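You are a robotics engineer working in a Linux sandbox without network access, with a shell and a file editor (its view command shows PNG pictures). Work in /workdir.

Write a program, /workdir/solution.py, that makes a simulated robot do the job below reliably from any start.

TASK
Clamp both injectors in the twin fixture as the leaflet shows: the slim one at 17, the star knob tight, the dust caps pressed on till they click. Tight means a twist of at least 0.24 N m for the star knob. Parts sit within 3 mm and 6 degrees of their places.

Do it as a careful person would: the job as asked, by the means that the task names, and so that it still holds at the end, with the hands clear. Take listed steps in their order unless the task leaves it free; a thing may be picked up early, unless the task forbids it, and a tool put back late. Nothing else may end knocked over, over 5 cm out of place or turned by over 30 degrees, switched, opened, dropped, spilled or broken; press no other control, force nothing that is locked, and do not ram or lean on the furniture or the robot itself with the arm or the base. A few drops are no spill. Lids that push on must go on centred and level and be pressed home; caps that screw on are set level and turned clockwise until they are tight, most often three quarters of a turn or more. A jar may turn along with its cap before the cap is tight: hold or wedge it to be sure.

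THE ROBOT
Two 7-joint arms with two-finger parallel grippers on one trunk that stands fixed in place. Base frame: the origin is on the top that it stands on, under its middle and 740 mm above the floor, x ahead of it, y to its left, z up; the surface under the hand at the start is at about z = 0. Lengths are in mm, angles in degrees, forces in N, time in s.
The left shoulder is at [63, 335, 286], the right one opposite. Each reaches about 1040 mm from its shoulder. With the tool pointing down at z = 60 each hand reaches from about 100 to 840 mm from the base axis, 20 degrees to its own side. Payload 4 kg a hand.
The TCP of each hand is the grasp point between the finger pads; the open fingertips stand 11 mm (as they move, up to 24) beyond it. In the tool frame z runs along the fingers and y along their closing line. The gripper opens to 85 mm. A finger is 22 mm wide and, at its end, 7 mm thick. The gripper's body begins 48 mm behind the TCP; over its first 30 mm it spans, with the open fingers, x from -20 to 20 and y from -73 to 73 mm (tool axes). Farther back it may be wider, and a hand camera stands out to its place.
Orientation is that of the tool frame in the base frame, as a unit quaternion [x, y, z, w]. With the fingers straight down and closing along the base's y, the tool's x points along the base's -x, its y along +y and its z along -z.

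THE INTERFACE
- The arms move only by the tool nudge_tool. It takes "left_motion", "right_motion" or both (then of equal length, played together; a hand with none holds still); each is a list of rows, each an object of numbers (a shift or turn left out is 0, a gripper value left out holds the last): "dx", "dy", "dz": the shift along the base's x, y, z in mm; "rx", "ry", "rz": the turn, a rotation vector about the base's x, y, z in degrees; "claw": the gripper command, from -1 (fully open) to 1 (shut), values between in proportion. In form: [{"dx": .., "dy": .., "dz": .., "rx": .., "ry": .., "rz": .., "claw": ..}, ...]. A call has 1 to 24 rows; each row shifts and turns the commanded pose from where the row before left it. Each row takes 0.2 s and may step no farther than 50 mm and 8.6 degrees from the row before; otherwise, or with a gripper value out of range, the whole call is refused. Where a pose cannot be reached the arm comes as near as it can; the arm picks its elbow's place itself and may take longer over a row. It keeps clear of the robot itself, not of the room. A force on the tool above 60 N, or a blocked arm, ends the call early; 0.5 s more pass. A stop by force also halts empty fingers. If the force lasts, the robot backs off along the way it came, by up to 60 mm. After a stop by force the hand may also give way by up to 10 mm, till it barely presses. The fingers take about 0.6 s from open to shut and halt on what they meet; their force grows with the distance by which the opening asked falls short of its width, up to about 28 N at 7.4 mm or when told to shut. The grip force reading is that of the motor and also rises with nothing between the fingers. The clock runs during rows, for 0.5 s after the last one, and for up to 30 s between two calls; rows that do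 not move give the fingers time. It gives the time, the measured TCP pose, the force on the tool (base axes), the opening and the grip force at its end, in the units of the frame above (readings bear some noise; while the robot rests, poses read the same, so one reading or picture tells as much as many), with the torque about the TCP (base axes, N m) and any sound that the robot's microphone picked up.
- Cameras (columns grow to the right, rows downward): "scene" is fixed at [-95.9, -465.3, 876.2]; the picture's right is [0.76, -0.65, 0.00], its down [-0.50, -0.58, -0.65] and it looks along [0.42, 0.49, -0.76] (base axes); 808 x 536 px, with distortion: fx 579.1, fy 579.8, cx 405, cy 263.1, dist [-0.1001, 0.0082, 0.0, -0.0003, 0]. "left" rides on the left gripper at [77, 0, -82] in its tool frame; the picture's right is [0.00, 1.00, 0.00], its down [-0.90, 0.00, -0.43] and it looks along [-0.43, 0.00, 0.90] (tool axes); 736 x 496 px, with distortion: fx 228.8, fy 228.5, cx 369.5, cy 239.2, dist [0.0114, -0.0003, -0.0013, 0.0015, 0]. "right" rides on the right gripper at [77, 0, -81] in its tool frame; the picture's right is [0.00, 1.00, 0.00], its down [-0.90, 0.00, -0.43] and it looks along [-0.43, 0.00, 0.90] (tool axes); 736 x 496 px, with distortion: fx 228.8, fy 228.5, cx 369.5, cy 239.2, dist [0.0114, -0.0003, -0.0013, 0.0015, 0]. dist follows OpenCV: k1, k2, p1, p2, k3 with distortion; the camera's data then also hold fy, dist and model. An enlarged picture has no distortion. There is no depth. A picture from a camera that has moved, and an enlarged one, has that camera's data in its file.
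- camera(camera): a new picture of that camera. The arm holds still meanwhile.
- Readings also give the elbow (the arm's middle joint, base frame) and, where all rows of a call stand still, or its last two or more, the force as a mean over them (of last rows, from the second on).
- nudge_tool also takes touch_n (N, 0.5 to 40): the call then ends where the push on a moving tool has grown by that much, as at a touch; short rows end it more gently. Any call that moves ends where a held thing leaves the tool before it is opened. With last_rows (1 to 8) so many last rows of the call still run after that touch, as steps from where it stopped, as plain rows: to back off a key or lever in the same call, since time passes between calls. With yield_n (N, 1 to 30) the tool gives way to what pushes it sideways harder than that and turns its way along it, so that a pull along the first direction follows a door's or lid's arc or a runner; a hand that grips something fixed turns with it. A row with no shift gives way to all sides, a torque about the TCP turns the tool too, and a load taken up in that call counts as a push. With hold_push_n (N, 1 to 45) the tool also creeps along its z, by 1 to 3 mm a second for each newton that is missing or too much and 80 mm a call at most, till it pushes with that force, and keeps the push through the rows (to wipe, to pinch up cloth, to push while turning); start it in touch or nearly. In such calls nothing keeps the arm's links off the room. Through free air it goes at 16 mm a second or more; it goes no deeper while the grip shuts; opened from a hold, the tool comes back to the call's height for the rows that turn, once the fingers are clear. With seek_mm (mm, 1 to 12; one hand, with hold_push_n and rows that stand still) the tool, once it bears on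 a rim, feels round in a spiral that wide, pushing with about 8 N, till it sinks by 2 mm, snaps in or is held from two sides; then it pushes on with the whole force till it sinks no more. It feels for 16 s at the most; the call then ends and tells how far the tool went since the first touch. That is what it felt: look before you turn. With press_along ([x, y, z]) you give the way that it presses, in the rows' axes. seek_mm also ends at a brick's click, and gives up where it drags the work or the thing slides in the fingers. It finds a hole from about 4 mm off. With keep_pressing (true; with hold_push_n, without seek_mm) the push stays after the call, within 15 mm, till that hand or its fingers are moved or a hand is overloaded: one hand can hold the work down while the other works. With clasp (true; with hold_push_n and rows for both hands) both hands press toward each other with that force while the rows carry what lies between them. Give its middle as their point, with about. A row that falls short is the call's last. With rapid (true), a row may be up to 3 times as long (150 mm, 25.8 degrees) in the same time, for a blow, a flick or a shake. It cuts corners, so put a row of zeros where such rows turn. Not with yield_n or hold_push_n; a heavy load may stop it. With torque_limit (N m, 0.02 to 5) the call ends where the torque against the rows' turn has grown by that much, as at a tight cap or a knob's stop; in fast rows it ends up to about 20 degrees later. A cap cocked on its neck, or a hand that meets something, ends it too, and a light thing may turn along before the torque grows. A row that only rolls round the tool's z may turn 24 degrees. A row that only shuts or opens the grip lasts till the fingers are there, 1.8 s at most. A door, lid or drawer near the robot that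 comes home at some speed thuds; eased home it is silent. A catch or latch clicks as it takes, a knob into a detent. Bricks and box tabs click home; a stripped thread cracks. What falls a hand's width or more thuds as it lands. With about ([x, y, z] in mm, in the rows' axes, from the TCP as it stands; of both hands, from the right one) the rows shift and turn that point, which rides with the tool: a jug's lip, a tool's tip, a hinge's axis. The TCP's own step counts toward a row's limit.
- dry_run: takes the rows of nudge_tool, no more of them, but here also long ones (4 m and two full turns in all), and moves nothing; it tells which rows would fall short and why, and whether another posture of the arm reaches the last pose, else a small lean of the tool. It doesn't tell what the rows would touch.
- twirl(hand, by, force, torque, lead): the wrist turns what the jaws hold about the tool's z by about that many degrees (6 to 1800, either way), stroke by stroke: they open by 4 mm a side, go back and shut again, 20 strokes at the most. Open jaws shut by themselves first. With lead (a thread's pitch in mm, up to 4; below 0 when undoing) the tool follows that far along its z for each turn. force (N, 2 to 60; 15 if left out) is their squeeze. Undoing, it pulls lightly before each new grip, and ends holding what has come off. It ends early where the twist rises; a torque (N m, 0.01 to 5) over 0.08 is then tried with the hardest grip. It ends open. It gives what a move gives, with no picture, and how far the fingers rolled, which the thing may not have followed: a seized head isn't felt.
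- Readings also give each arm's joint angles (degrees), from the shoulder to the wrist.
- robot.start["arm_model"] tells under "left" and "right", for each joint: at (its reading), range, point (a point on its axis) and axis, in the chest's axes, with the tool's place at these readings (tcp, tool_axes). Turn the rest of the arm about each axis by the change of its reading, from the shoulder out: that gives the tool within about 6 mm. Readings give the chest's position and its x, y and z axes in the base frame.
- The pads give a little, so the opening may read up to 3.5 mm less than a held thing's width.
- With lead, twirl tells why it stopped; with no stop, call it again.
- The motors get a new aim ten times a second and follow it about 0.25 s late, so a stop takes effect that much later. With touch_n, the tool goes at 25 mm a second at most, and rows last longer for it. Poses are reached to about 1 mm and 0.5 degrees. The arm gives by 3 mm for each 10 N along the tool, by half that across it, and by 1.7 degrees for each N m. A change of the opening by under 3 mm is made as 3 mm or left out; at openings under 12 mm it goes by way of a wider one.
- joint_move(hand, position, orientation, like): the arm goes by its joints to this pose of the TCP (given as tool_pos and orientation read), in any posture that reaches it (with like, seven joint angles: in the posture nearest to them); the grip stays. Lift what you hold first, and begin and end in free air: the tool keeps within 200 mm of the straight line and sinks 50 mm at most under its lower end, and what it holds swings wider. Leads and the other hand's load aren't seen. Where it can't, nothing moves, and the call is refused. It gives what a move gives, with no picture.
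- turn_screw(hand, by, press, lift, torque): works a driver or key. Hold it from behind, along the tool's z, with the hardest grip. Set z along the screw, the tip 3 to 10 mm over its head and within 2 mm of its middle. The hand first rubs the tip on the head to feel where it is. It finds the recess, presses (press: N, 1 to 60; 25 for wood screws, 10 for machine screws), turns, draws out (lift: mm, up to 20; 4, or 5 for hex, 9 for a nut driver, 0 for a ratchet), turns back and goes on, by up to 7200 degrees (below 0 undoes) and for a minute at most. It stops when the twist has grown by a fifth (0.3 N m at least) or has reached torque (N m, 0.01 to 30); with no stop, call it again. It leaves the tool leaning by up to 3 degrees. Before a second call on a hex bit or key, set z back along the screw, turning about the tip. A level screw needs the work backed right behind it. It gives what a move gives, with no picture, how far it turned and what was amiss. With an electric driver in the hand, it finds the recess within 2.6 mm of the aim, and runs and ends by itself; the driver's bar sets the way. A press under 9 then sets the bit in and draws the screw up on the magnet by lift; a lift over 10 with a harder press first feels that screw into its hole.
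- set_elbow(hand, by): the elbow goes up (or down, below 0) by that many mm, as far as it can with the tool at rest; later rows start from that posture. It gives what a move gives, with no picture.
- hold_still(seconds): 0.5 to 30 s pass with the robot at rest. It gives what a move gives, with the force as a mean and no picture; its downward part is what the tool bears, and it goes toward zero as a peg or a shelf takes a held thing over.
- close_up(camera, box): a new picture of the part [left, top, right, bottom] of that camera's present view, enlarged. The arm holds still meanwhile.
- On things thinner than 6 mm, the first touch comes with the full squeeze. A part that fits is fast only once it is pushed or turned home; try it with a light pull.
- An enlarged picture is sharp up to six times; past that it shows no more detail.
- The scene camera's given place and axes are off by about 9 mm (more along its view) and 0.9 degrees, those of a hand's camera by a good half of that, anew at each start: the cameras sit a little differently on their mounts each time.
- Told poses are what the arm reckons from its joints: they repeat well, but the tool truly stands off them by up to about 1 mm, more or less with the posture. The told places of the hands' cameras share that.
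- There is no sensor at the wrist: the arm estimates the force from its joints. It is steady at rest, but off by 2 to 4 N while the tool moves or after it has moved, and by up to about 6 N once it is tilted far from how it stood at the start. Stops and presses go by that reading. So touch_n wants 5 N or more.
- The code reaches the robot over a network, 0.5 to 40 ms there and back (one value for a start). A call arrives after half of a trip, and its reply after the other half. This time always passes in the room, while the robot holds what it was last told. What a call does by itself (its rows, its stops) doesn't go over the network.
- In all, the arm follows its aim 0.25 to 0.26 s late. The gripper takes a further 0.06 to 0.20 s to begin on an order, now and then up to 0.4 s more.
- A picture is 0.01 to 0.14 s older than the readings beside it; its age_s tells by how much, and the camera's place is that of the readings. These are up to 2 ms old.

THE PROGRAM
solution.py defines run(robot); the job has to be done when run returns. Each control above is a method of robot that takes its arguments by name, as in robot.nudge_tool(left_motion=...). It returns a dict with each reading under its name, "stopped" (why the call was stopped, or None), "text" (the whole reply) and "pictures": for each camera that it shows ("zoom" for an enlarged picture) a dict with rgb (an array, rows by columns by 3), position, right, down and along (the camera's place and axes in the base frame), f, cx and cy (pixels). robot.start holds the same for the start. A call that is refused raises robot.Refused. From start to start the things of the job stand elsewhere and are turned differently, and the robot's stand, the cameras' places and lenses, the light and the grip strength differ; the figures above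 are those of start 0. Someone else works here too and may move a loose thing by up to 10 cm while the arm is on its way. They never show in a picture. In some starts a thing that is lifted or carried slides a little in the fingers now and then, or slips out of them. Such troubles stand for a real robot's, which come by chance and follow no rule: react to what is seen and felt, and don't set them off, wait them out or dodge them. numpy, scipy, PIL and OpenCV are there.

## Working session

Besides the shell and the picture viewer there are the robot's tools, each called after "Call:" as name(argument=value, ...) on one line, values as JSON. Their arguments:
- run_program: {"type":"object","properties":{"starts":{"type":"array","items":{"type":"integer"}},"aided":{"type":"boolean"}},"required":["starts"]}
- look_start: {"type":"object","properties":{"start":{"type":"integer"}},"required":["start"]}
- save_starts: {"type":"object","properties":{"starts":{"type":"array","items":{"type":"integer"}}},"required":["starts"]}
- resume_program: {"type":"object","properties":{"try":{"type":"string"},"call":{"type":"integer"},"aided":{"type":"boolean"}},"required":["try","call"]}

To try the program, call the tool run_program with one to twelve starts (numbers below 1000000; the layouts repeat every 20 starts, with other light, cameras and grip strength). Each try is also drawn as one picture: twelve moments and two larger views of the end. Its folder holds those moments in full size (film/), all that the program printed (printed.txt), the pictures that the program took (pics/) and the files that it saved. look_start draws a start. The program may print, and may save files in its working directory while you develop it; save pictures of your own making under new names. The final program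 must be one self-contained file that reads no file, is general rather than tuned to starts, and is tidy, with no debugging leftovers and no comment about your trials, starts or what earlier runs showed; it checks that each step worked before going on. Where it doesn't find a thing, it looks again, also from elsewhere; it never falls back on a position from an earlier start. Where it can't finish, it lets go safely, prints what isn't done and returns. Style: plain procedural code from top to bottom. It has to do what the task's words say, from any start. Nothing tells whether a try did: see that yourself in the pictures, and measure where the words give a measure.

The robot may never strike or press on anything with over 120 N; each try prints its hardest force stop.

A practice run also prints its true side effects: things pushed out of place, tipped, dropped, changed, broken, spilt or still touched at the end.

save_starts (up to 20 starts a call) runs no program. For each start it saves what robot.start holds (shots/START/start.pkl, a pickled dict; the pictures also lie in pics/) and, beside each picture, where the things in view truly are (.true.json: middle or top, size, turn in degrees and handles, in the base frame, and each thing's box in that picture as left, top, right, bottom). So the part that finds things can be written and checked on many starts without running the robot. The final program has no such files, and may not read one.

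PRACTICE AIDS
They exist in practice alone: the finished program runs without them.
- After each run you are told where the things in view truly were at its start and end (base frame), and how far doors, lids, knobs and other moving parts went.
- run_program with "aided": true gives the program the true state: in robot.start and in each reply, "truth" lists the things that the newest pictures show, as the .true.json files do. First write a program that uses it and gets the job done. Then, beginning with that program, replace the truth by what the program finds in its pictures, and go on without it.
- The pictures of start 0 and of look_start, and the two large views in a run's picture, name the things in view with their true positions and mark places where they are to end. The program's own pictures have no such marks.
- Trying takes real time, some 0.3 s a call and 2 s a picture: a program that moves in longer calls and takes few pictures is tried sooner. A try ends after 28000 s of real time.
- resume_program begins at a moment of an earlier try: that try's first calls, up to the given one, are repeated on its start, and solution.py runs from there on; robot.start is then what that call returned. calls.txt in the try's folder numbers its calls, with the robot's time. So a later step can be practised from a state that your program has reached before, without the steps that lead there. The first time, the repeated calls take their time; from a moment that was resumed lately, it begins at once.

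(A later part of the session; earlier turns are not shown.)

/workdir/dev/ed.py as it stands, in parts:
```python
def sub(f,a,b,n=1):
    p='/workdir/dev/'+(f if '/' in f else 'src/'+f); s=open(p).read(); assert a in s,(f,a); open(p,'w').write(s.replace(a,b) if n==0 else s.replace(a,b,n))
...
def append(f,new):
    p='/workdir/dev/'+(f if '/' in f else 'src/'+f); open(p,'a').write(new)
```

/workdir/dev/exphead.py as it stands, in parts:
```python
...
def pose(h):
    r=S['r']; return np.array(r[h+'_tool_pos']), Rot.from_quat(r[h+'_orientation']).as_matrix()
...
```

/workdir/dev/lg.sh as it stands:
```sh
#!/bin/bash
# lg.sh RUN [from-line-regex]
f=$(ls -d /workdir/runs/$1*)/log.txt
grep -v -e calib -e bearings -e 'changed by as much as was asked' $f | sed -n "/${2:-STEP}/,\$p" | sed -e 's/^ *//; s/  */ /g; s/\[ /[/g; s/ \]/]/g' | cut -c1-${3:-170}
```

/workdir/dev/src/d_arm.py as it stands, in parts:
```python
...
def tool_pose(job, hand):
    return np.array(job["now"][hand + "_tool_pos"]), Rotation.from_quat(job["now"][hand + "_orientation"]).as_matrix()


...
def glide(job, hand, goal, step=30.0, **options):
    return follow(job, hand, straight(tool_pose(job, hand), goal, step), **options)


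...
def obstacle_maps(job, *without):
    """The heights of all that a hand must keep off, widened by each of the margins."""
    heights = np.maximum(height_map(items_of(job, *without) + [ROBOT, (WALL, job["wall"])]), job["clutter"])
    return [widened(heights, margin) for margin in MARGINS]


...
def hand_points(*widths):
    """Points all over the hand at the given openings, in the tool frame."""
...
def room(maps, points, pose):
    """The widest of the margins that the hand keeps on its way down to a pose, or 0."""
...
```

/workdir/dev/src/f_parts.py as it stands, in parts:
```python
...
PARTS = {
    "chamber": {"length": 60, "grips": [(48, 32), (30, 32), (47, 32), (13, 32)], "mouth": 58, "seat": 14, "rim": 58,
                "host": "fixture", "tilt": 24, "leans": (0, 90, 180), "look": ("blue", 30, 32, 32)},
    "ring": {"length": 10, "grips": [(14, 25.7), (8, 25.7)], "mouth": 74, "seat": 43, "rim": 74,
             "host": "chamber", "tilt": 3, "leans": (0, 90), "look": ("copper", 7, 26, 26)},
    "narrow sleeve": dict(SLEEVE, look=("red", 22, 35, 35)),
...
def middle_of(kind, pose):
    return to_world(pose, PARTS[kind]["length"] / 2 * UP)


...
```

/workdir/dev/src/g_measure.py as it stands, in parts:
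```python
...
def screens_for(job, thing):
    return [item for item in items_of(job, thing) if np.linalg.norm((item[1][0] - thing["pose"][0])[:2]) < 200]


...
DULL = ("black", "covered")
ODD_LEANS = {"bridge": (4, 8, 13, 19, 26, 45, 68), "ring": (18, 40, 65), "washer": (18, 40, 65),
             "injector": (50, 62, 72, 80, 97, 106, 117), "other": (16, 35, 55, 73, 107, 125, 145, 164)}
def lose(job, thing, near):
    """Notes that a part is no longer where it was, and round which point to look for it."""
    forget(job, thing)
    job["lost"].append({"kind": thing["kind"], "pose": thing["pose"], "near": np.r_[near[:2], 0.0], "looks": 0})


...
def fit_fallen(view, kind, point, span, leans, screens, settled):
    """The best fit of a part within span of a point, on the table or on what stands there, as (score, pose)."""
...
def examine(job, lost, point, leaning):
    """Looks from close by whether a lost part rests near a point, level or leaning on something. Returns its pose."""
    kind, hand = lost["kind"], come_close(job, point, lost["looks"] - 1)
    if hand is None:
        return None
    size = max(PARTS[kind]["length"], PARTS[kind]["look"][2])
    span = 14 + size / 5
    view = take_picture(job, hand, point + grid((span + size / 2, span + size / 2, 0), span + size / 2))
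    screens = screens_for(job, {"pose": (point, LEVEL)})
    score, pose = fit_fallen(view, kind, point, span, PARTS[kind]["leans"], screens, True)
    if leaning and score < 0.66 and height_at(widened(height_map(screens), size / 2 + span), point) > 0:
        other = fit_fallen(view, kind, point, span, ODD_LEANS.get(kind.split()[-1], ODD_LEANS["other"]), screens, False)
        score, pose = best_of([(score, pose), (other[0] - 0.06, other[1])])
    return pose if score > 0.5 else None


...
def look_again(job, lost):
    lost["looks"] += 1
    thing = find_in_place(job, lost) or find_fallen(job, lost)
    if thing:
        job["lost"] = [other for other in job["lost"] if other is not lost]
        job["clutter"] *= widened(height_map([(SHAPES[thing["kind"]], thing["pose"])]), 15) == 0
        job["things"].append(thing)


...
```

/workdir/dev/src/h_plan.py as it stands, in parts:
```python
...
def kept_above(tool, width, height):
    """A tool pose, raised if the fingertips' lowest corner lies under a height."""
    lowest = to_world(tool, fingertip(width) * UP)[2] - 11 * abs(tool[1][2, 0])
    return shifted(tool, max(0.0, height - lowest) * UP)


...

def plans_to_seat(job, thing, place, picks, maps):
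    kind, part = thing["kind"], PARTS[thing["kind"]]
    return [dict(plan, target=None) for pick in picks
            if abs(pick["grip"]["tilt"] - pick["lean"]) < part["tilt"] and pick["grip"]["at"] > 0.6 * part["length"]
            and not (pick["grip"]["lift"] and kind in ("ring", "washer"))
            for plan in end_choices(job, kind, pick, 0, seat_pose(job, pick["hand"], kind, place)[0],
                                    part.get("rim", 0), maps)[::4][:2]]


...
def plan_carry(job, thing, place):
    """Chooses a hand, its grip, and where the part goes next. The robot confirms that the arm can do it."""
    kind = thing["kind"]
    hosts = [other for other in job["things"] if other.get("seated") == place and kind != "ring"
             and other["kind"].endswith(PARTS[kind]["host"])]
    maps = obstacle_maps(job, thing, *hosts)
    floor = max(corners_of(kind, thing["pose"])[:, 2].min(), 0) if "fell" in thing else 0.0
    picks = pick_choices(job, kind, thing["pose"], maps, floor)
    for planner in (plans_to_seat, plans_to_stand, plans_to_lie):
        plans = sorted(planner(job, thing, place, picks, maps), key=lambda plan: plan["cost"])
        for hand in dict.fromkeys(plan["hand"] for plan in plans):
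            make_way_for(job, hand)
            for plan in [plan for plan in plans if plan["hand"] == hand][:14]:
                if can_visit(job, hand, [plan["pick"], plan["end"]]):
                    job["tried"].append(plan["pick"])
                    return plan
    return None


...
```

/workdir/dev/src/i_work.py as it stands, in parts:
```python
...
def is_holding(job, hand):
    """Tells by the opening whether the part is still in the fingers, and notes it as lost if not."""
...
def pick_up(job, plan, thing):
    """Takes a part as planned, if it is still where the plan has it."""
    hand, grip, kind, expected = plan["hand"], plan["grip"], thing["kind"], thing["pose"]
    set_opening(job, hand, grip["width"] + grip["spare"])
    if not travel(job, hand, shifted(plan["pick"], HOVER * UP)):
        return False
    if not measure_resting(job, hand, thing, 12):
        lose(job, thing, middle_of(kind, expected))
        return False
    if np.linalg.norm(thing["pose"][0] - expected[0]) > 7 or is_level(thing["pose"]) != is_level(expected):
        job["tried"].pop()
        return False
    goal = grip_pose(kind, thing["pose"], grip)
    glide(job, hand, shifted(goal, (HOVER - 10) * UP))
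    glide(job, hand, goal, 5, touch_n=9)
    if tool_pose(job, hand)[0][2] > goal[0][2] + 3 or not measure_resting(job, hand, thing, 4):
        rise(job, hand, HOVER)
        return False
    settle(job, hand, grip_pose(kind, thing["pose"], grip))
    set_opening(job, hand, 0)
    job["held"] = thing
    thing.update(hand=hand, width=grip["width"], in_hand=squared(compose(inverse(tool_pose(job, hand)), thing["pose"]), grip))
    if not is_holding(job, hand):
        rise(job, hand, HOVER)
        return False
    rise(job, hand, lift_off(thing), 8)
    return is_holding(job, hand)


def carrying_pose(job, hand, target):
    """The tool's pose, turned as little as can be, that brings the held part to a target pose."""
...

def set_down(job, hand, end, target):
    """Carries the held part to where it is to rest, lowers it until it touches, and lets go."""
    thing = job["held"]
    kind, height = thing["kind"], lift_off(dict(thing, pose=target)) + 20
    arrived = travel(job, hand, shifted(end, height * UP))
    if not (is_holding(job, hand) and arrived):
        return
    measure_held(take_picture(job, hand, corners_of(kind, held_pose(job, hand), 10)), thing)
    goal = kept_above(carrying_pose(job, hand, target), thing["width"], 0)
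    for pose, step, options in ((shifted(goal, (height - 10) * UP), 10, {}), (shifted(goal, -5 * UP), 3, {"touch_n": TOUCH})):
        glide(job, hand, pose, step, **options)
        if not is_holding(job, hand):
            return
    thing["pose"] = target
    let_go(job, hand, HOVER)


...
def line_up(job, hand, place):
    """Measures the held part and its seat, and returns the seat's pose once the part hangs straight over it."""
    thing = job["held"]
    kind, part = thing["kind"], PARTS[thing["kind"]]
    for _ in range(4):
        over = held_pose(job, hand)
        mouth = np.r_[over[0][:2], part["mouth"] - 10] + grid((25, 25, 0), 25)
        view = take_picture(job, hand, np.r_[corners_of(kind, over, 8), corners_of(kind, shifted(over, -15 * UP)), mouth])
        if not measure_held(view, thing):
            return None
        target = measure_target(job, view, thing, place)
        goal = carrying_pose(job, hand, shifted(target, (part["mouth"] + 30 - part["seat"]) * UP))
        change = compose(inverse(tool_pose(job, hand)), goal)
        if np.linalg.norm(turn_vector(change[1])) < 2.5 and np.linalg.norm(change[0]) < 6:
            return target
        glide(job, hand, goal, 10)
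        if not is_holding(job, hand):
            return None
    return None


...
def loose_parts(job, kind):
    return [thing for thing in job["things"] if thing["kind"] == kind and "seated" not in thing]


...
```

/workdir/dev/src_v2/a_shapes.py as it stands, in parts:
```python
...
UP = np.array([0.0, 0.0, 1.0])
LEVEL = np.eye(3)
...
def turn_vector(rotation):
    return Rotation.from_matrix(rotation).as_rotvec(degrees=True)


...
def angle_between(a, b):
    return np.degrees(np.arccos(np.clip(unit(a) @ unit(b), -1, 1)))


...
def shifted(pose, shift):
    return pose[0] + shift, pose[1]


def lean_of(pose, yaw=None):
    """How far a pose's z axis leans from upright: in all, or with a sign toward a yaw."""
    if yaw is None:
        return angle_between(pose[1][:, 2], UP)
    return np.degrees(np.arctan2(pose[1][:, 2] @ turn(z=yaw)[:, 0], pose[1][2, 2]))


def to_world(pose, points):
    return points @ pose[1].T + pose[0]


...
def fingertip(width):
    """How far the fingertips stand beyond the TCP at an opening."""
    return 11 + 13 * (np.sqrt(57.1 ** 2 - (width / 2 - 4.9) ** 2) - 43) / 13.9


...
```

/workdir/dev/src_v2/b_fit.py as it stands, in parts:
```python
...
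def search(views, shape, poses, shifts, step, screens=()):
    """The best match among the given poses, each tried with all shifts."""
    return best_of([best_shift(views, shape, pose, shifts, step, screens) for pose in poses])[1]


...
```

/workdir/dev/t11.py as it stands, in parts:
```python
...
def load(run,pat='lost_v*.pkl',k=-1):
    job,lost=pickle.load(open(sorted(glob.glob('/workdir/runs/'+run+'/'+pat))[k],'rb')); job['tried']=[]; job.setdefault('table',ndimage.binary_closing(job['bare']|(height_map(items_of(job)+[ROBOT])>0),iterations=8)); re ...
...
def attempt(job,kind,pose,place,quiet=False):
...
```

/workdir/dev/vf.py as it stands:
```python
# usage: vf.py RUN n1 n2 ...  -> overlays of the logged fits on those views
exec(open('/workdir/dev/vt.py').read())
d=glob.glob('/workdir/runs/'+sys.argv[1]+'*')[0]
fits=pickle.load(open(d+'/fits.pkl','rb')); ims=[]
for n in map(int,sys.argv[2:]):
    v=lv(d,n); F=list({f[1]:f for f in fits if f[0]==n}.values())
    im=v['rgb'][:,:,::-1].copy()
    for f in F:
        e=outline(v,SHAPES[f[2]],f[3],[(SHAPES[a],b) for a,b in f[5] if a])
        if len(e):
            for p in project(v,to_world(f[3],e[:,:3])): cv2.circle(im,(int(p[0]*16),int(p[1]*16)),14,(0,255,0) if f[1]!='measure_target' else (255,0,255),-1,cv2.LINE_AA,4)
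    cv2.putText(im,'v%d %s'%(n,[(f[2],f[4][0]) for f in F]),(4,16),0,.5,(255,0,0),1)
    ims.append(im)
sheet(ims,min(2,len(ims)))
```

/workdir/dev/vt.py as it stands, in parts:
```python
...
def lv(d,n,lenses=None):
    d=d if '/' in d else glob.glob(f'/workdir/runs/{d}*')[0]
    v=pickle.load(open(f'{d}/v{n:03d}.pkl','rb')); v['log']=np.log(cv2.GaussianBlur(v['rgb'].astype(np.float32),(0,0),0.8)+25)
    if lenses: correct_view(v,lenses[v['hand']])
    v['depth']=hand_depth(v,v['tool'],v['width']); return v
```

```bash
cd /workdir; S(){ python3 dev/sm.py $1 | grep -v -e dry_run -e 'heard: thud' -e LOSE -e posture | sed -e 's/Terr/T/; s/, cost//; s/ cpu.*//' | cut -c1-175; }; S 023_start75 | head -42; S 023_start77 | grep bridge | head -24; S 023_start72 | grep knob | grep -v "examine.* 0\.[0-3][0-9]* \[" | head -30
```

```text
023_start75 807.4
  c72 chamber 52: FORCED DROP chamber 0.93 [246. 131. 171.]
  c74 chamber 52: standing v24 chamber False (0.0, 0) [233.18 148.83 14.26] lean 0.5 T [-17.6 25.8 -43.7] tilt 0 find_in_place
  c78 chamber 52: suspects v25 right [[249, 118, 73]] T [-251. -123. -58.] tilt 0
  c81 chamber 52: examine v26 chamber [249. 118. 73.] 0.87 [250. 123. 88.] lean 0.0 T [-1.2 0.3 -0.4] tilt 0
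  c81 chamber 52: look_again chamber 1 (array([250., 123., 58.]), 0.0, None)
  c85 chamber 52: plan (left, 24, pick, [262, 46, 61, 134, -10, 0], grip, [48, 16, 0, False], end, [269, 32, 61, 58, -10, 0], (TO, [288.0, 528.0, 0.0], 0.0))
  c100 chamber 52: set_down [288. 528. 0.] 0.0
  c101 chamber 52: plan (left, 15, pick, [302, 41, 61, 229, 0, 0], grip, [48, 16, 0, False], end, [302, 21, 61, 119, 0, 0], (TO, [342.0, 438.0, 0.0], 0.0))
  c119 chamber 52: set_down [342. 438. 0.] 0.0
  c120 chamber 52: plan (left, 15, pick, [302, 21, 61, 119, 0, 0], grip, [48, 16, 0, False], end, [302, 41, 61, 69, 0, 0], (TO, [288.0, 528.0, 0.0], 0.0))
  c135 chamber 52: set_down [288. 528. 0.] 0.0
  c136 chamber 52: plan (left, 15, pick, [302, 41, 61, 69, 0, 0], grip, [48, 16, 0, False], end, [302, 21, 61, 119, 0, 0], (TO, [342.0, 438.0, 0.0], 0.0))
  c153 chamber 52: set_down [342. 438. 0.] 0.0
  c154 chamber 52: plan (left, 15, pick, [302, 21, 61, 149, 0, 0], grip, [48, 16, 0, False], end, [302, 41, 61, 119, 0, 0], (TO, [288.0, 528.0, 0.0], 0.0))
  c170 chamber 52: set_down [288. 528. 0.] 0.0
  c171 chamber 52: plan (left, 15, pick, [302, 41, 61, 99, 0, 0], grip, [48, 16, 0, False], end, [302, 21, 61, 119, 0, 0], (TO, [342.0, 438.0, 0.0], 0.0))
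  c185 chamber 52: set_down [342. 438. 0.] 0.0
  c186 chamber 52: plan (left, 15, pick, [302, 21, 61, 179, 0, 0], grip, [48, 16, 0, False], end, [302, 41, 61, 59, 0, 0], (TO, [288.0, 528.0, 0.0], 0.0))
  c200 chamber 52: set_down [288. 528. 0.] 0.0
  c201 chamber 52: plan (left, 15, pick, [302, 41, 61, 129, 0, 0], grip, [48, 16, 0, False], end, [302, 21, 61, 119, 0, 0], (TO, [342.0, 438.0, 0.0], 0.0))
  c217 chamber 52: set_down [342. 438. 0.] 0.0
  c218 chamber 52: plan (left, 15, pick, [302, 21, 61, 59, 0, 0], grip, [48, 16, 0, False], end, [302, 41, 61, 99, 0, 0], (TO, [288.0, 528.0, 0.0], 0.0))
  c235 chamber 52: set_down [288. 528. 0.] 0.0
  c236 chamber 52: plan (left, 15, pick, [302, 41, 61, 159, 0, 0], grip, [48, 16, 0, False], end, [302, 21, 61, 119, 0, 0], (TO, [342.0, 438.0, 0.0], 0.0))
  c253 chamber 52: set_down [342. 438. 0.] 0.0
  c254 chamber 52: plan (left, 15, pick, [302, 21, 61, 89, 0, 0], grip, [48, 16, 0, False], end, [302, 41, 61, 59, 0, 0], (TO, [288.0, 528.0, 0.0], 0.0))
  c269 chamber 52: set_down [288. 528. 0.] 0.0
  c270 chamber 52: plan (left, 15, pick, [302, 41, 61, 189, 0, 0], grip, [48, 16, 0, False], end, [302, 21, 61, 69, 0, 0], (TO, [342.0, 438.0, 0.0], 0.0))
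  c288 chamber 52: set_down [342. 438. 0.] 0.0
  c289 chamber 52: plan (left, 15, pick, [302, 21, 61, 209, 0, 0], grip, [48, 16, 0, False], end, [302, 41, 61, 59, 0, 0], (TO, [288.0, 528.0, 0.0], 0.0))
  c306 chamber 52: set_down [288. 528. 0.] 0.0
  c307 chamber 52: plan (left, 15, pick, [302, 41, 61, 259, 0, 0], grip, [48, 16, 0, False], end, [302, 21, 61, 119, 0, 0], (TO, [342.0, 438.0, 0.0], 0.0))
  c325 chamber 52: set_down [342. 438. 0.] 0.0
  c326 chamber 52: plan (left, 15, pick, [302, 21, 61, 259, 0, 0], grip, [48, 16, 0, False], end, [302, 41, 61, 59, 0, 0], (TO, [288.0, 528.0, 0.0], 0.0))
  c344 chamber 52: set_down [288. 528. 0.] 0.0
  c345 chamber 52: plan (left, 15, pick, [302, 41, 61, 289, 0, 0], grip, [48, 16, 0, False], end, [302, 21, 61, 69, 0, 0], (TO, [342.0, 438.0, 0.0], 0.0))
  c364 chamber 52: set_down [342. 438. 0.] 0.0
  c365 chamber 52: plan (left, 15, pick, [302, 21, 61, 289, 0, 0], grip, [48, 16, 0, False], end, [302, 41, 61, 99, 0, 0], (TO, [288.0, 528.0, 0.0], 0.0))
  c384 chamber 52: set_down [288. 528. 0.] 0.0
  c385 chamber 52: plan (left, 19, pick, [302, 41, 61, 319, 0, 0], grip, [48, 16, 0, False], end, [302, 21, 61, 69, 0, 0], (TO, [342.0, 438.0, 0.0], 0.0))
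  c402 chamber 52: set_down [342. 438. 0.] 0.0
  c316 bridge 0: FORCED DROP bridge 0.79 [353. 73. 180.]
  c321 bridge 0: standing v69 bridge False (0.0, 0) [335.07 93.77 122.04] lean 1.0 T [-197.9 124.7 113.] tilt 56 find_in_place
  c324 bridge 0: suspects v70 left [[524, 17, 3]] T [-533. 31. -9.] tilt 56
  c327 bridge 0: examine v71 bridge [524. 17. 3.] 0.8 [532. 25. 26.] lean 91.9 T [-0.9 55.8 11.8] tilt 56
  c327 bridge 0: look_again bridge 1 (array([527., 25., 26.]), 91.9, None)
  c327 bridge 0: plan None
  c328 bridge 0: PUSH ('left', array([497., 24., 57.]), array([526., 25., 57.]), array([417., -47., 57., 228., 30., 0.]))
  c335 bridge 0: standing v72 bridge False (0.31, 0) [526.3 23.48 25.79] lean 90.9 T [-1.7 54. 11.7] tilt 56 find_in_place
  c339 bridge 0: suspects v73 left [[524, -34, 4], [275, -492, 4]] T [-533. 31. -9.] tilt 56
  c342 bridge 0: examine v74 bridge [524. -34. 4.] 0.8 [532. -2. 26.] lean 91.9 T [-0.6 29.4 11.8] tilt 56
  c342 bridge 0: look_again bridge 1 (array([527., -2., 26.]), 91.9, None)
  c342 bridge 0: plan None
  c346 bridge 0: PUSH ('right', array([497., -2., 57.]), array([526., -2., 57.]), array([431., 49., 57., 132., 30., 0.]))
  c354 bridge 0: standing v75 bridge False (0.22, 0) [527.59 0.09 25.66] lean 91.3 T [-0.4 30.6 11.5] tilt 56 find_in_place
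  c358 bridge 0: suspects v76 right [[524, -26, 4]] T [-533. 31. -9.] tilt 56
  c361 bridge 0: examine v77 bridge [524. -26. 4.] 0.79 [542. -28. 14.] lean 89.9 T [8.9 3.2 0.1] tilt 56
  c361 bridge 0: look_again bridge 1 (array([547., -28., 14.]), 89.9, None)
  c361 bridge 0: plan None
  c361 bridge 0: PUSH None
  c362 bridge 0: standing v78 bridge True (0.57, 0) [546.5 -27.69 14.1] lean 89.9 T [8.5 3.3 0.1] tilt 56 find_in_place
  c362 bridge 0: look_again bridge 1 (array([546., -28., 14.]), 89.9, None)
  c362 bridge 0: plan None
  c362 bridge 0: PUSH None
  c363 bridge 0: standing v79 bridge False (0.33, 0) [547.7 -28.32 14.11] lean 89.9 T [9.7 2.6 0.1] tilt 56 find_in_place
  c448 knob 0: FORCED DROP knob 0.92 [324. -19. 180.]
  c453 knob 0: standing v90 knob False (0.17, 0) [336.07 -2.35 144.53] lean 1.3 T [5.4 660.5 142.5] tilt 90 find_in_place
  c456 knob 0: suspects v91 left [] T [-331. 663. -2.] tilt 90
  c459 knob 0: examine v92 knob [335. -5. 136.] 0.54 [337. -8. 151.] lean 180.0 T [6.1 655.2 134.1] tilt 90
  c459 knob 0: look_again knob 1 (array([337., -8., 166.]), 180.0, None)
  c462 knob 0: plan (right, 36, pick, [395, 28, 164, 90, -29, 0], grip, [23, 16, 0, False], end, [285, -45, 24, 295, 61, 0], (TO, [355.0, -278.0, 15.0], 90.0))
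  c465 knob 0: standing v93 knob False (0.24, 0) [347.76 -6.69 166.63] lean 179.5 T [16.8 656.4 134.6] tilt 90 pick_up
  c465 knob 0: pick False w 51.2 0.0 [-7, 28, -49, 105, -10, 51, -93]
  c469 knob 0: standing v94 knob False (0.18, 0) [333.99 -5.59 145.01] lean 0.5 T [3.1 657.3 143.] tilt 90 find_in_place
  c470 knob 0: standing v95 knob False (0.23, 0) [337.17 -8.66 165.99] lean 179.0 T [5.9 654.3 134.] tilt 90 find_in_place
  c473 knob 0: suspects v96 right [] T [-331. 663. -2.] tilt 90
  c476 knob 0: examine v97 knob [335. -5. 136.] 0.52 [334. -2. 165.] lean 90.5 T [3.4 661.2 147.6] tilt 90
  c476 knob 0: look_again knob 1 (array([319., -2., 165.]), 90.5, None)
  c477 knob 0: plan (right, 25, pick, [571, 35, 177, 145, -35, 0], grip, [23, 16, 0, False], end, [274, 7, 30, 293, 55, 0], (TO, [198.0, -66.0, 0.0], 0.0))
  c480 knob 0: standing v98 knob False (0.0, 0) [330.47 -7.15 164.53] lean 90.5 T [14.4 654.2 147.4] tilt 90 pick_up
  c480 knob 0: pick False w 51.2 0.2 [12, 50, -51, 69, 8, 95, -58]
  c484 knob 0: standing v99 knob False (0.17, 0) [334.06 -6.94 144.83] lean 1.6 T [3.3 656.4 142.8] tilt 90 find_in_place
  c485 knob 0: standing v100 knob False (0.44, 0) [319.17 -2.78 164.35] lean 90.2 T [3.2 660.2 147.3] tilt 90 find_in_place
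  c488 knob 0: suspects v101 right [] T [-331. 663. -2.] tilt 90
  c491 knob 0: examine v102 knob [335. -5. 136.] 0.53 [335. 2. 164.] lean 90.0 T [3.9 664.6 147.3] tilt 90
  c491 knob 0: look_again knob 1 (array([320., 2., 164.]), 90.0, None)
  c492 knob 0: plan (right, 29, pick, [624, 32, 175, 328, 50, 0], grip, [23, 16, 0, False], end, [292, 21, 33, 109, -40, 0], (TO, [198.0, -66.0, 0.0], 0.0))
  c495 knob 0: standing v103 knob False (0.0, 0) [323.08 11.06 164.15] lean 90.5 T [7. 675.5 147.] tilt 90 pick_up
  c495 knob 0: pick False w 51.2 0.1 [8, 79, -96, 58, 33, 114, 96]
  c499 knob 0: standing v104 knob False (0.2, 0) [334.12 -6.81 145.46] lean 0.9 T [3.3 656.3 143.5] tilt 90 find_in_place
  c500 knob 0: standing v105 knob False (0.44, 0) [319.37 1.84 163.95] lean 90.7 T [3.4 664.9 146.8] tilt 90 find_in_place
  c503 knob 0: suspects v106 right [] T [-331. 663. -2.] tilt 90
  c506 knob 0: examine v107 knob [335. -5. 136.] 0.53 [334. -2. 165.] lean 90.5 T [3.4 660.6 147.5] tilt 90
  c506 knob 0: look_again knob 1 (array([319., -2., 165.]), 90.5, None)
  c507 knob 0: plan (right, 57, pick, [640, 31, 174, 329, 56, 0], grip, [23, 16, 0, False], end, [285, 25, 34, 105, -35, 0], (TO, [198.0, -66.0, 0.0], 0.0))
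```

```bash
cd /workdir && S(){ python3 dev/sm.py $1 | grep -v -e dry_run -e 'heard: thud' -e LOSE -e posture -e look_again -e suspects -e 'find_in_place' -e set_down -e 'TRAVEL FAILED' -e REFUSED | sed -e 's/Terr/T/; s/, cost//; s/ cpu.*//; s/, pick, .*TO/ TO/; s/stopped in row.*the held thing left.*/SLIP/' | cut -c1-150; }; S 023_start78 | head -64; S 023_start74 | head -30
```

```text
023_start78 1488.9
  c76 chamber 52: FORCED DROP chamber 0.16 [411. 393. 140.]
  c87 chamber 52: examine v26 chamber [419. 358. 16.] 0.76 [420. 360. 16.] lean 90.0 T [0.5 -0.2 -0.1] tilt 90
  c108 chamber -52: plan (left, 32 TO, [193.0, 180.0, 16.0], 90.0))
  c128 chamber -52: plan (right, 18 TO, [90.0, 186.0, 0.0], 0.0))
  c186 ring 52: seated v44 True (0.83, 73) [0.02 -0.84 -2.61] 0.1 T [0.2 -1. -3.] tilt 0
  c203 ring -52: seated v48 True (0.84, 86) [-0.28 -0.77 -2.15] 0.5 T [-0. -0.9 -2.5] tilt 0
  c219 narrow sleeve 52: FORCED DROP narrow sleeve 0.82 [330. 121. 100.]
  c230 narrow sleeve 52: examine v53 narrow sleeve [324. 150. 21.] 0.95 [326. 150. 23.] lean 0.0 T [0.2 -0. -1.2] tilt 0
  c284 slim injector 52: FORCED DROP slim injector 0.93 [337. 121. 121.]
  c293 slim injector 52: examine v66 slim injector [378. 167. 9.] 0.68 [373. 166. 11.] lean 88.2 T [0.7 -0.2 -0.2] tilt 87
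  c294 slim injector 52: plan (left, 5 TO, [92.0, 18.0, 9.0], 88.0))
  c349 thick injector -52: FORCED DROP thick injector 0.39 [358. 188. 148.]
  c357 thick injector -52: examine v77 thick injector [378. 193. 9.] 0.67 [379. 191. 11.] lean 88.5 T [1.4 -0.6 0.2] tilt 89
  c359 thick injector -52: plan (right, 119, pick, [548, 30, 30, 272, 50, 0], grip, [103, 9, 3.5, False], end, [266, 26, 149, 54, -39, 0], None)
  c374 thick injector -52: held v80 False (0.19, 248) slid [4.92 0.17 7.97] rot [-0.07 0.41 -0.] T [-6.5 -36.4 -33.8] tilt 67 w 13.6
  c377 thick injector -52: held v81 True (0.42, 235) slid [-23.34 -0.06 21.87] rot [0.11 -18.84 -0.02] T [-3.2 5.9 -15.2] tilt 63 w 13.6
  c378 thick injector -52: <nudge_tool glide ['the right wrist leant on something, up to 10 N']
  c379 thick injector -52: <nudge_tool glide ['the right wrist leant on something, up to 5 N']
  c382 thick injector -52: plan (right, 17 TO, [70.0, 93.0, 10.0], 88.0))
  c385 thick injector -52: pick False w 36.8 0.0 [53, 49, 3, 75, -21, 52, 83]
  c386 thick injector -52: plan (right, 93, pick, [543, 33, 28, 89, -41, 0], grip, [103, 9, 0, False], end, [286, 16, 147, 255, 48, 0], None)
  c403 thick injector -52: push {'touch_n': 14.0} True foot 36.4 xy [0.13 0.28] F [-0.6, 1.9, 10.7] w 13.6
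  c413 thick injector -52: push {'touch_n': 14.0} True foot 36.6 xy [0.13 0.01] F [0.0, 0.5, 11.9] w 13.6
  c414 thick injector -52: <nudge_tool lower_into_seat ['the right tool went since the first touch: [1.0, 0.1, -1.1]']
  c431 bridge 0: FORCED DROP bridge 0.94 [348. 25. 182.]
  c442 bridge 0: examine v93 bridge [391. -69. 5.] 0.71 [386. -70. 5.] lean 0.0 T [1.4 -0.9 -4.8] tilt 155
  c442 bridge 0: plan None
  c443 bridge 0: PUSH ('right', array([333., -140., 29.]), array([392., -75., 29.]), array([397., 12., 29., 125., -30., 0.]))
  c459 bridge 0: examine v96 bridge [395. -64. 3.] 0.72 [384. -58. 14.] lean 90.7 T [-6.3 7. 2.9] tilt 150
  c459 bridge 0: plan None
  c460 bridge 0: PUSH ('right', array([308., -126., 29.]), array([394., -74., 29.]), array([335., 12., 29., 289., 30., -0.]))
  c473 bridge 0: examine v98 bridge [448. -55. 4.] 0.95 [464. -49. 5.] lean 0.0 T [0.9 0.3 -0.4] tilt 180
  c508 washer 0: FORCED DROP washer 0.08 [233. -62. 131.]
  c520 washer 0: pick False w 34.0 0.0 [51, 35, -24, 105, 20, 44, 38]
  c528 washer 0: examine v110 washer [226. -71. 4.] 0.2 [207. -64. 14.] lean 0.0 T [1.5 -0.3 4.] tilt 45
  c534 washer 0: examine v112 washer [201. -62. 1.] 0.29 [206. -64. 2.] lean 0.0 T [0.9 0.1 -7.9] tilt 45
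  c534 washer 0: examine v112 washer [201. -62. 1.] 0.55 [205. -64. 10.] lean 42.3 T [0.2 0.2 -0.1] tilt 45
  c541 washer 0: examine v113 washer [-27. 396. 1.] 0.0 [-42. 398. 2.] lean 0.0 T [-246.5 462.2 -8.] tilt 45
  c560 washer 0: examine v118 washer [201. -61. 1.] 0.49 [206. -64. 2.] lean 0.0 T [0.9 -0.1 -8.1] tilt 45
  c560 washer 0: examine v118 washer [201. -61. 1.] 0.57 [204. -64. 10.] lean 41.5 T [-0.6 0.1 -0.2] tilt 45
  c561 washer 0: plan (left, 78 TO, [198.0, 42.0, 0.0], 0.0))
  c615 knob 0: FORCED DROP knob 0.25 [309. -131. 110.]
  c623 knob 0: examine v129 knob [291. -109. 14.] 0.79 [291. -108. 15.] lean 180.0 T [-0.6 0.3 -0.1] tilt 180
  c627 knob 0: plan (right, 32 TO, [373.0, -224.0, 15.0], 90.0))
  c645 knob 0: plan (right, 21 TO, [378.0, -318.0, 0.0], 0.0))
  c651 knob 0: standing v134 knob True (0.5, 0) [370.44 -226.16 15.85] lean 89.4 T [-1.9 -2.7 -2.] tilt 90 pick_up
023_start74 987.5
  c123 ring -52: plan (right, 62, pick, [654, 70, 28, 290, 0, 0], grip, [14, 16, 0, False], end, [424, 50, 101, 60, 0, 0], None)
  c248 bridge 0: FORCED DROP bridge 0.68 [368. 2. 179.]
  c259 bridge 0: examine v58 bridge [437. 18. 4.] 0.95 [440. 21. 4.] lean 0.0 T [-0.2 0.7 -0.6] tilt 0
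  c296 washer 0: FORCED DROP washer 0.34 [287. -62. 177.]
  c304 washer 0: examine v66 washer [279. -84. 0.] 0.86 [280. -84. 2.] lean 0.0 T [0.5 -0.3 -0.2] tilt 0
  c317 washer 0: pick False w 34.0 0.0 [41, 42, -33, 99, 29, 48, 33]
  c325 washer 0: examine v71 washer [282. -86. 0.] 0.87 [284. -86. 2.] lean 0.0 T [0.5 -0.4 -0.3] tilt 0
  c358 knob 0: FORCED DROP knob 0.95 [337. 34. 180.]
  c369 knob 0: examine v80 knob [401. 144. 14.] 0.63 [398. 140. 15.] lean 90.2 T [-0.5 -0.2 -2.7] tilt 90
  c369 knob 0: examine v80 knob [401. 144. 14.] 0.37 [400. 144. 17.] lean 16.0 T [2.1 4. -1.5] tilt 90
  c370 knob 0: plan (left, 89 TO, [468.0, 204.0, 0.0], 0.0))
  c432 cap 52: FORCED DROP cap 0.9 [344. 30. 188.]
  c449 cap 52: examine v94 cap [352. 10. 64.] 0.82 [348. 8. 141.] lean 0.0 T [0.8 0.7 -0.2] tilt 0
  c479 cap -52: pick False w 35.1 0.0 [50, 22, 2, 92, -1, 66, -119]
  c487 cap -52: pick False w 35.1 0.1 [24, 27, -38, 91, 17, 68, 44]
  c495 cap -52: pick False w 35.1 0.0 [40, 15, 0, 107, -18, 48, -119]
  c502 cap -52: pick False w 35.1 0.1 [37, 23, -8, 92, -8, 67, -80]
```

```bash
cd /workdir && dev/lg.sh 023_start78 ' c359 ' 210 | head -18; echo; dev/lg.sh 023_start74 ' c470 \| c471 \| c472 \| c473 ' 190 | head -24; echo; dev/lg.sh 023_start74 ' c305 ' 190 | head -9; grep -l "leant" runs/02*/log.txt runs/01[89]*/log.txt; python3 dev/vf.py 023_start78 79 80 81 82
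```

```text
624.2 c359 plan ('right', 'cost', 119, 'pick', [548, 30, 30, 272, 50, 0], 'grip', [103, 9, 3.5, False], 'end', [266, 26, 149, 54, -39, 0], None) cpu 0.4
633.5 c363 standing v78 thick injector True (0.79, 0) [347.02 242.5 9.78] lean 89.3 Terr [0.6 -0.5 -0.5] tilt 89 pick_up
637.8 c366 standing v79 thick injector True (0.8, 0) [346.36 242.48 9.89] lean 89.4 Terr [-0. -0.5 -0.5] tilt 89 pick_up
643.0 c371 pick True w 13.6 26.1 [20, 61, -18, 85, -47, 49, 129]
653.1 c374 held v80 False (0.19, 248) slid [4.92 0.17 7.97] rot [-0.07 0.41 -0.] Terr [-6.5 -36.4 -33.8] tilt 67 w 13.6
663.4 c377 held v81 True (0.42, 235) slid [-23.34 -0.06 21.87] rot [0.11 -18.84 -0.02] Terr [-3.2 5.9 -15.2] tilt 63 w 13.6
663.4 c378 <nudge_tool glide ['the right wrist leant on something, up to 10 N']
665.1 c379 <nudge_tool glide ['the right wrist leant on something, up to 5 N']
668.1 c379 push {'touch_n': 7.0} True foot 5.4 xy [0.15 0.07] F [1.3, 1.5, -3.1] w 13.6
670.5 c381 set_down [346. 242. 10.] 89.4 
670.5 c382 plan ('right', 'cost', 17, 'pick', [579, 52, 28, 250, 15, 0], 'grip', [56, 16, 0, False], 'end', [487, 74, 30, 306, 14, 0], ('TO', [70.0, 93.0, 10.0], 88.0)) cpu 6.8
682.0 c385 standing v82 thick injector True (0.67, 0) [351.24 230.64 10.03] lean 89.0 Terr [0.8 -0.4 0.1] tilt 89 pick_up
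682.0 c385 pick False w 36.8 0.0 [53, 49, 3, 75, -21, 52, 83]
682.0 c386 plan ('right', 'cost', 93, 'pick', [543, 33, 28, 89, -41, 0], 'grip', [103, 9, 0, False], 'end', [286, 16, 147, 255, 48, 0], None) cpu 0.4
692.0 c390 standing v83 thick injector True (0.97, 0) [350.59 230.57 9.37] lean 88.7 Terr [0.2 -0.4 -0.3] tilt 89 pick_up
696.1 c393 standing v84 thick injector True (0.9, 0) [350.76 230.1 9.6] lean 88.5 Terr [0.5 -0.8 0.1] tilt 89 pick_up
699.7 c396 pick True w 13.6 25.3 [51, 60, 34, 86, -77, 74, -41]
708.0 c399 held v85 True (0.73, 141) slid [0.74 0.06 -0.25] rot [0.13 0.29 -0.] Terr [0.4 -0.4 1.1] tilt 1 w 13.6

907.0 c471 seated v98 True (0.83, 140) [0.37 -0.1 -0.65] 0.2 Terr [-0.4 0.4 -0.8] tilt 0
907.0 c471 STEP cap -52.0 real 778
907.0 c472 plan ('right', 'cost', 24, 'pick', [444, 50, 161, 60, 0, 0], 'grip', [14, 16, 0, False], 'end', [424, 50, 169, 60, 0, 0], None) cpu 0.8
916.3 c476 standing v99 cap True (0.81, 0) [347.28 7.55 133.34] lean 0.1 Terr [0.3 0.5 0.3] tilt 0 pick_up
921.5 c479 pick False w 35.1 0.0 [50, 22, 2, 92, -1, 66, -119]
921.5 c480 plan ('right', 'cost', 24, 'pick', [443, 50, 161, 240, 0, 0], 'grip', [14, 16, 0, False], 'end', [424, 50, 169, 60, 0, 0], None) cpu 0.8
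930.4 c484 standing v100 cap True (0.83, 0) [347.7 7.37 132.74] lean 0.4 Terr [0.7 0.4 -0.3] tilt 0 pick_up
935.5 c487 pick False w 35.1 0.1 [24, 27, -38, 91, 17, 68, 44]
935.5 c488 plan ('right', 'cost', 37, 'pick', [376, 40, 161, 50, -17, 0], 'grip', [14, 16, 0, False], 'end', [370, 38, 169, 62, -17, 0], None) cpu 0.8
944.4 c492 standing v101 cap True (0.88, 0) [347.21 7.41 133.27] lean 0.3 Terr [0.2 0.4 0.3] tilt 0 pick_up
949.9 c495 pick False w 35.1 0.0 [40, 15, 0, 107, -18, 48, -119]
949.9 c496 plan ('right', 'cost', 41, 'pick', [447, 42, 161, 98, -10, 0], 'grip', [14, 16, 0, False], 'end', [391, 43, 169, 56, -10, 0], None) cpu 0.9
954.4 c499 standing v102 cap True (0.86, 0) [347.73 7.4 133.19] lean 0.1 Terr [-0.3 0.4 0.2] tilt 0 pick_up
959.4 c502 pick False w 35.1 0.1 [37, 23, -8, 92, -8, 67, -80]
959.4 c503 plan ('right', 'cost', 45, 'pick', [374, 43, 162, 217, 15, 0], 'grip', [14, 16, 0, False], 'end', [347, 45, 169, 205, 15, 0], None) cpu 1.1
965.9 c506 standing v103 cap True (0.87, 0) [347.69 7.55 132.97] lean 0.2 Terr [-0.3 0.6 -0.] tilt 0 pick_up
970.2 c509 standing v104 cap True (0.86, 0) [347.62 7.38 132.93] lean 0.1 Terr [-0.4 0.4 -0.1] tilt 0 pick_up
975.5 c514 pick True w 18.1 24.1 [19, 22, -32, 112, 6, 36, 28]
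977.6 c516 held v105 True (0.85, 120) slid [0.65 0.06 0.02] rot [-0.3 -0.17 -0.] Terr [-0. 0.4 -0.1] tilt 1 w 18.1
977.6 c516 target (0.86, 77) [-0.4 -0.58]
980.4 c518 push {'touch_n': 7.0} True foot 158.4 xy [0.3 0.38] F [0.8, 2.4, 0.6] w 18.1
985.4 c522 push {'touch_n': 7.0} False foot 140.6 xy [-0.3 -0.22] F [-0.1, 2.4, -1.8] w 18.1
987.5 c525 seated v106 True (0.89, 142) [-0.35 -0.82 -0.54] 0.0 Terr [0.4 -0.4 -0.7] tilt 0

472.7 c305 plan ('left', 'cost', 28, 'pick', [469, -62, 25, 122, 0, 0], 'grip', [6, 16, 0, False], 'end', [396, -46, 160, 136, 0, 0], None) cpu 0.7
479.4 c308 standing v67 washer True (0.67, 0) [279.98 -83.88 -0.15] lean 0.0 Terr [-0. 0.1 -0.2] tilt 0 pick_up
483.2 c311 standing v68 washer True (0.87, 0) [279.92 -83.81 0.17] lean 0.0 Terr [-0.1 0.2 0.2] tilt 0 pick_up
487.0 c315 LOSE washer [280. -84. 2.] pick_up
490.0 c317 pick False w 34.0 0.0 [41, 42, -33, 99, 29, 48, 33]
490.0 c318 standing v69 washer False (0.39, 0) [281.74 -85.54 0.12] lean 0.0 Terr [-1.3 0.5 0.1] tilt 0 find_in_place
495.7 c322 suspects v70 left [[282, -86, 0]] Terr [-283. 86. 0.] tilt 0
499.1 c325 examine v71 washer [282. -86. 0.] 0.87 [284. -86. 2.] lean 0.0 Terr [0.5 -0.4 -0.3] tilt 0 cpu 0.2
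499.1 c325 look_again washer 1 (array([284., -86., -0.]), 0.0, None)
runs/023_start78/log.txt
```

View /workdir/pics/m1.png

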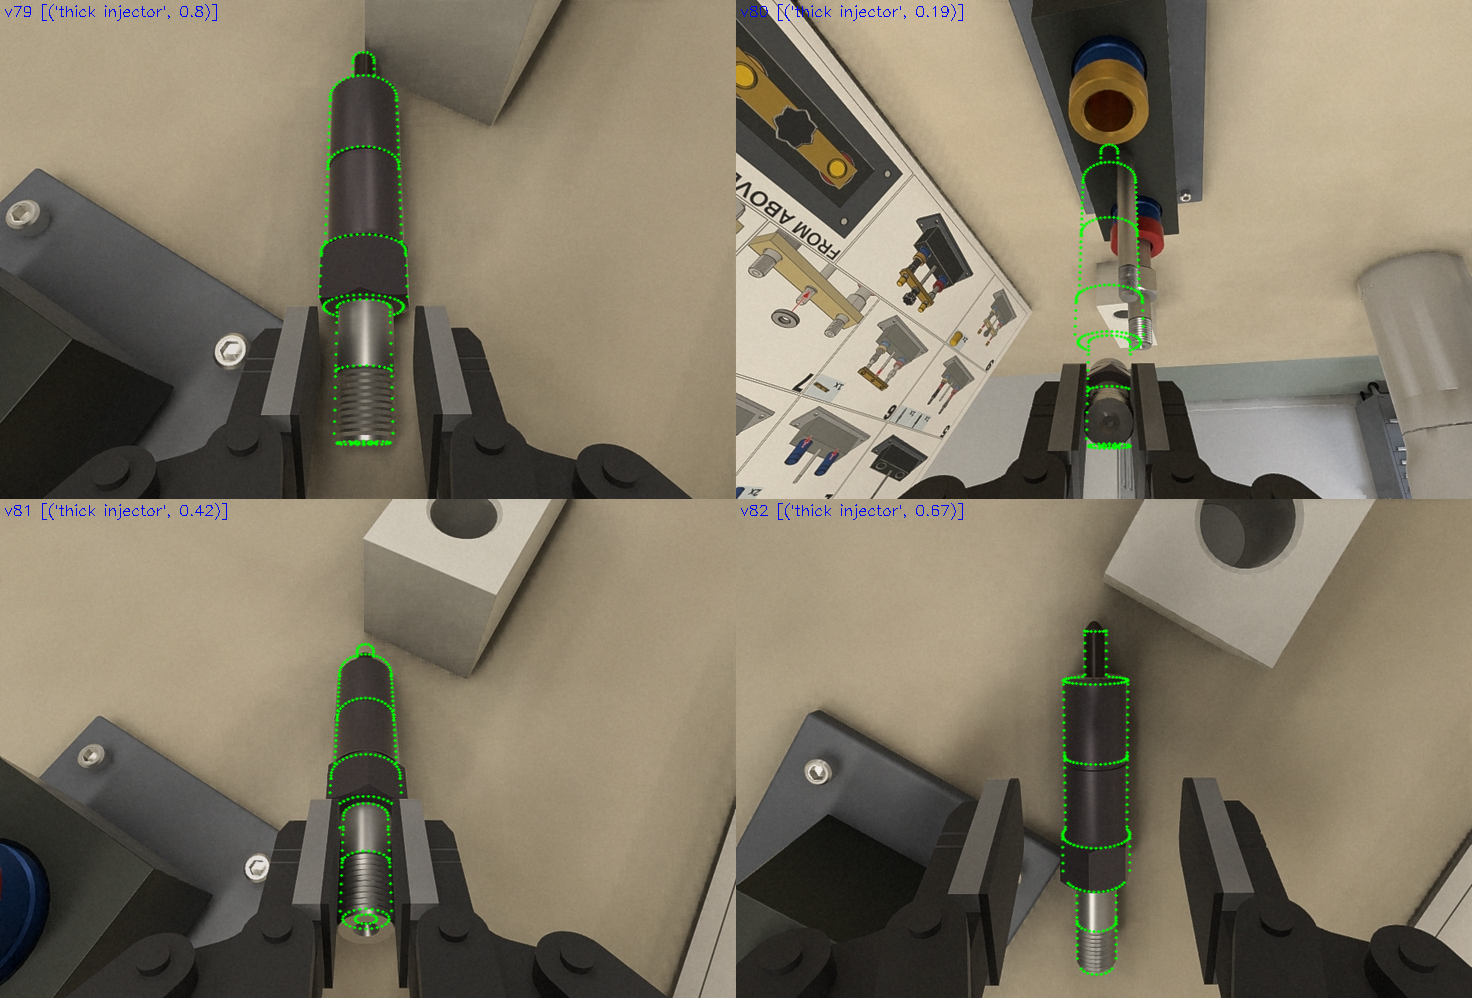

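```bash
cd /workdir && cat > /tmp/t15.py <<'EOF'
exec(open('/workdir/dev/vt.py').read())
import re
for d in sorted(glob.glob('/workdir/runs/02[0-3]_*')):
    L=open(d+'/log.txt').read().split('\n'); last=None
    for l in L:
        m=re.search(r'standing v(\d+) washer True.*pick_up',l)
        if m: last=int(m[1])
        if ' pick ' in l and last and "'pick'" not in l:
            v=pickle.load(open(f'{d}/v{last:03d}.pkl','rb')); z=to_world(v['tool'],fingertip(25.2)*UP)[2]
            if z<5: print(d[-11:],v['hand'],'tips %.2f'%z,'tilt %.1f'%angle_between(v['tool'][1][:,2],-UP),'pick True' in l, v['tool'][0][:2].round())
            last=None
EOF
python3 /tmp/t15.py
```

```text
020_start63 right tips 1.30 tilt 0.3 True [ 362. -144.]
022_start66 right tips 0.40 tilt 0.3 False [516. 140.]
022_start66 right tips 0.50 tilt 0.3 True [517. 152.]
022_start66 left tips 0.80 tilt 0.5 True [493. 156.]
023_start74 left tips 0.90 tilt 0.3 False [279. -84.]
023_start74 left tips 0.20 tilt 0.2 True [283. -86.]
023_start78 left tips 4.50 tilt 0.0 True [203. -63.]
023_start78 left tips 0.90 tilt 0.3 True [198.  42.]
```

```bash
cd /workdir && cat > /tmp/e6.py <<'EOF'
exec(open('/workdir/dev/ed.py').read())
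# --- the host counts as an obstacle except at the seat
sub('h_plan.py','''def plans_to_seat(job, thing, place, picks, maps):
    kind, part = thing["kind"], PARTS[thing["kind"]]
''','''def seat_maps(job, thing, place):
    """The obstacles round a seat, less the part that the new one goes onto."""
    hosts = [other for other in job["things"] if other.get("seated") == place and thing["kind"] != "ring"
             and other["kind"].endswith(PARTS[thing["kind"]]["host"])]
    return obstacle_maps(job, thing, *hosts)


def plans_to_seat(job, thing, place, picks, _):
    kind, part, maps = thing["kind"], PARTS[thing["kind"]], seat_maps(job, thing, place)
''')
sub('h_plan.py','''    kind = thing["kind"]
    hosts = [other for other in job["things"] if other.get("seated") == place and kind != "ring"
             and other["kind"].endswith(PARTS[kind]["host"])]
    maps = obstacle_maps(job, thing, *hosts)
''','''    kind, maps = thing["kind"], obstacle_maps(job, thing)
''')
sub('i_work.py','''    hand, grip, kind, expected = plan["hand"], plan["grip"], thing["kind"], thing["pose"]
''','''    hand, grip, kind, expected = plan["hand"], dict(plan["grip"]), thing["kind"], thing["pose"]
    if kind == "washer" and grip["floor"] < 2:  # The fingertips have to brush the table to get hold of it.
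        grip["floor"] -= 1.5
''')
# --- corrected poses are checked for room
sub('i_work.py','''def set_down(job, hand, end, target):''','''def has_room(job, maps, pose, planned):
    """Tells whether the hand has room at a corrected pose. A small correction needs no new check."""
    points = hand_points(job["held"]["width"], job["held"]["width"] + 9)
    return np.linalg.norm(turn_vector(pose[1] @ planned[1].T)) < 6 or room(maps(), points, pose) > 0


def set_down(job, hand, end, target):''')
sub('i_work.py','''    goal = kept_above(carrying_pose(job, hand, target), thing["width"], 0)
''','''    goal = kept_above(carrying_pose(job, hand, target), thing["width"], 0)
    if not has_room(job, lambda: obstacle_maps(job, thing), shifted(goal, 3 * UP), end):
        goal = end
''')
sub('i_work.py','''        glide(job, hand, goal, 10)
        if not is_holding(job, hand):
            return None
''','''        home = kept_above(carrying_pose(job, hand, target), thing["width"], part.get("rim", 0) + 3)
        if not has_room(job, lambda: seat_maps(job, thing, place), home, tool_pose(job, hand)):
            return None
        glide(job, hand, goal, 10)
        if not is_holding(job, hand):
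            return None
''')
# --- fallen parts first, the search goes on after a false sighting
sub('i_work.py','''    return [thing for thing in job["things"] if thing["kind"] == kind and "seated" not in thing]
''','''    """The parts of a kind that aren't seated: fallen ones first, as they may be in the way."""
    loose = [thing for thing in job["things"] if thing["kind"] == kind and "seated" not in thing]
    return sorted(loose, key=lambda thing: "fell" not in thing)
''')
sub('g_measure.py','''"near": np.r_[near[:2], 0.0], "looks": 0})''','''"near": np.r_[near[:2], 0.0],
                        "looks": thing.get("looks", 0)})''')
sub('g_measure.py','''        job["things"].append(thing)
''','''        job["things"].append(dict(thing, looks=lost["looks"]))
''')
sub('i_work.py','thing.update(hand=hand, width','thing.update(hand=hand, looks=0, width')
sub('g_measure.py','''    if leaning and score < 0.66 and''','''    if leaning and score < (0.86 if kind == "bridge" else 0.7) and''')
sub('g_measure.py','return pose if score > 0.5 else None','return pose if score > (0.5 if leaning else 0.64) else None')
sub('g_measure.py','"bridge": (4, 8, 13, 19, 26, 45, 68)','"bridge": (4, 8, 13, 19, 26, 40, 57, 72)')
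EOF
python3 /tmp/e6.py; cat > /tmp/t16.py <<'EOF'
import sys; sys.argv.append('x')
exec(open('/workdir/dev/t11.py').read())
for run,k,n,pt in (('023_start77',70,71,(524,17,3)),('023_start77',73,74,(524,-34,4)),('023_start77',76,77,(524,-26,4)),('023_start78',92,93,(391,-69,5)),('023_start78',95,96,(395,-64,3))):
    job,lost=load(run,'lost_v%03d.pkl'%k)
    v=lv(run,n); point=np.array(pt,float)
    screens=screens_for(job,{'pose':(point,LEVEL)})
    for leans,settled in ((PARTS['bridge']['leans'],True),(ODD_LEANS['bridge'],False)):
        t0=time.time(); s,p=fit_fallen(v,'bridge',point,14+136/5,leans,screens,settled); print(run,n,'%.2f'%s,middle_of('bridge',p),round(lean_of(p)),'%.1fs'%(time.time()-t0))
    attempt(job,'bridge',p,0.0)
EOF
python3 /tmp/t16.py; python3 dev/vf.py 023_start77 71 77
```

```text
023_start77 71 0.80 [532.08  24.92  25.78] 92 3.0s
023_start77 71 0.57 [528.42 -25.24  15.01] 72 8.9s
   None 0.1s
   push ('right', array([ 513., -126.,   27.]), array([510., -25.,  27.]), array([293.,  43.,  27., 139.,  50.,   0.])) 0.8s
023_start77 74 0.75 [531.97  -1.14  25.94] 91 3.0s
023_start77 74 0.87 [534.12 -30.08  13.59] 56 8.8s
   None 0.1s
   push ('right', array([ 510., -130.,   24.]), array([509., -29.,  24.]), array([290.,  43.,  24., 138.,  50.,   0.])) 1.2s
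023_start77 77 0.78 [541.91 -32.29  14.11] 90 3.2s
023_start77 77 0.82 [533.21 -31.15  14.51] 56 9.0s
   None 0.1s
   push ('right', array([ 508., -131.,   25.]), array([508., -30.,  25.]), array([289.,  43.,  25., 137.,  50.,   0.])) 1.2s
023_start78 93 0.71 [385.78 -70.45   4.98] 0 2.7s
023_start78 93 0.70 [385.42 -69.33   9.51] 4 7.7s
   None 0.1s
   push ('right', array([ 313., -130.,   29.]), array([397., -74.,  29.]), array([413.,  19.,  29., 135., -30.,   0.])) 0.5s
023_start78 96 0.66 [390.46 -64.49   5.34] 0 2.6s
023_start78 96 0.78 [390.34 -64.79  11.11] 35 7.2s
   None 0.1s
   push ('right', array([ 344., -140.,   26.]), array([405., -77.,  26.]), array([455.,   3.,  26., 313.,  50.,  -0.])) 0.7s
```

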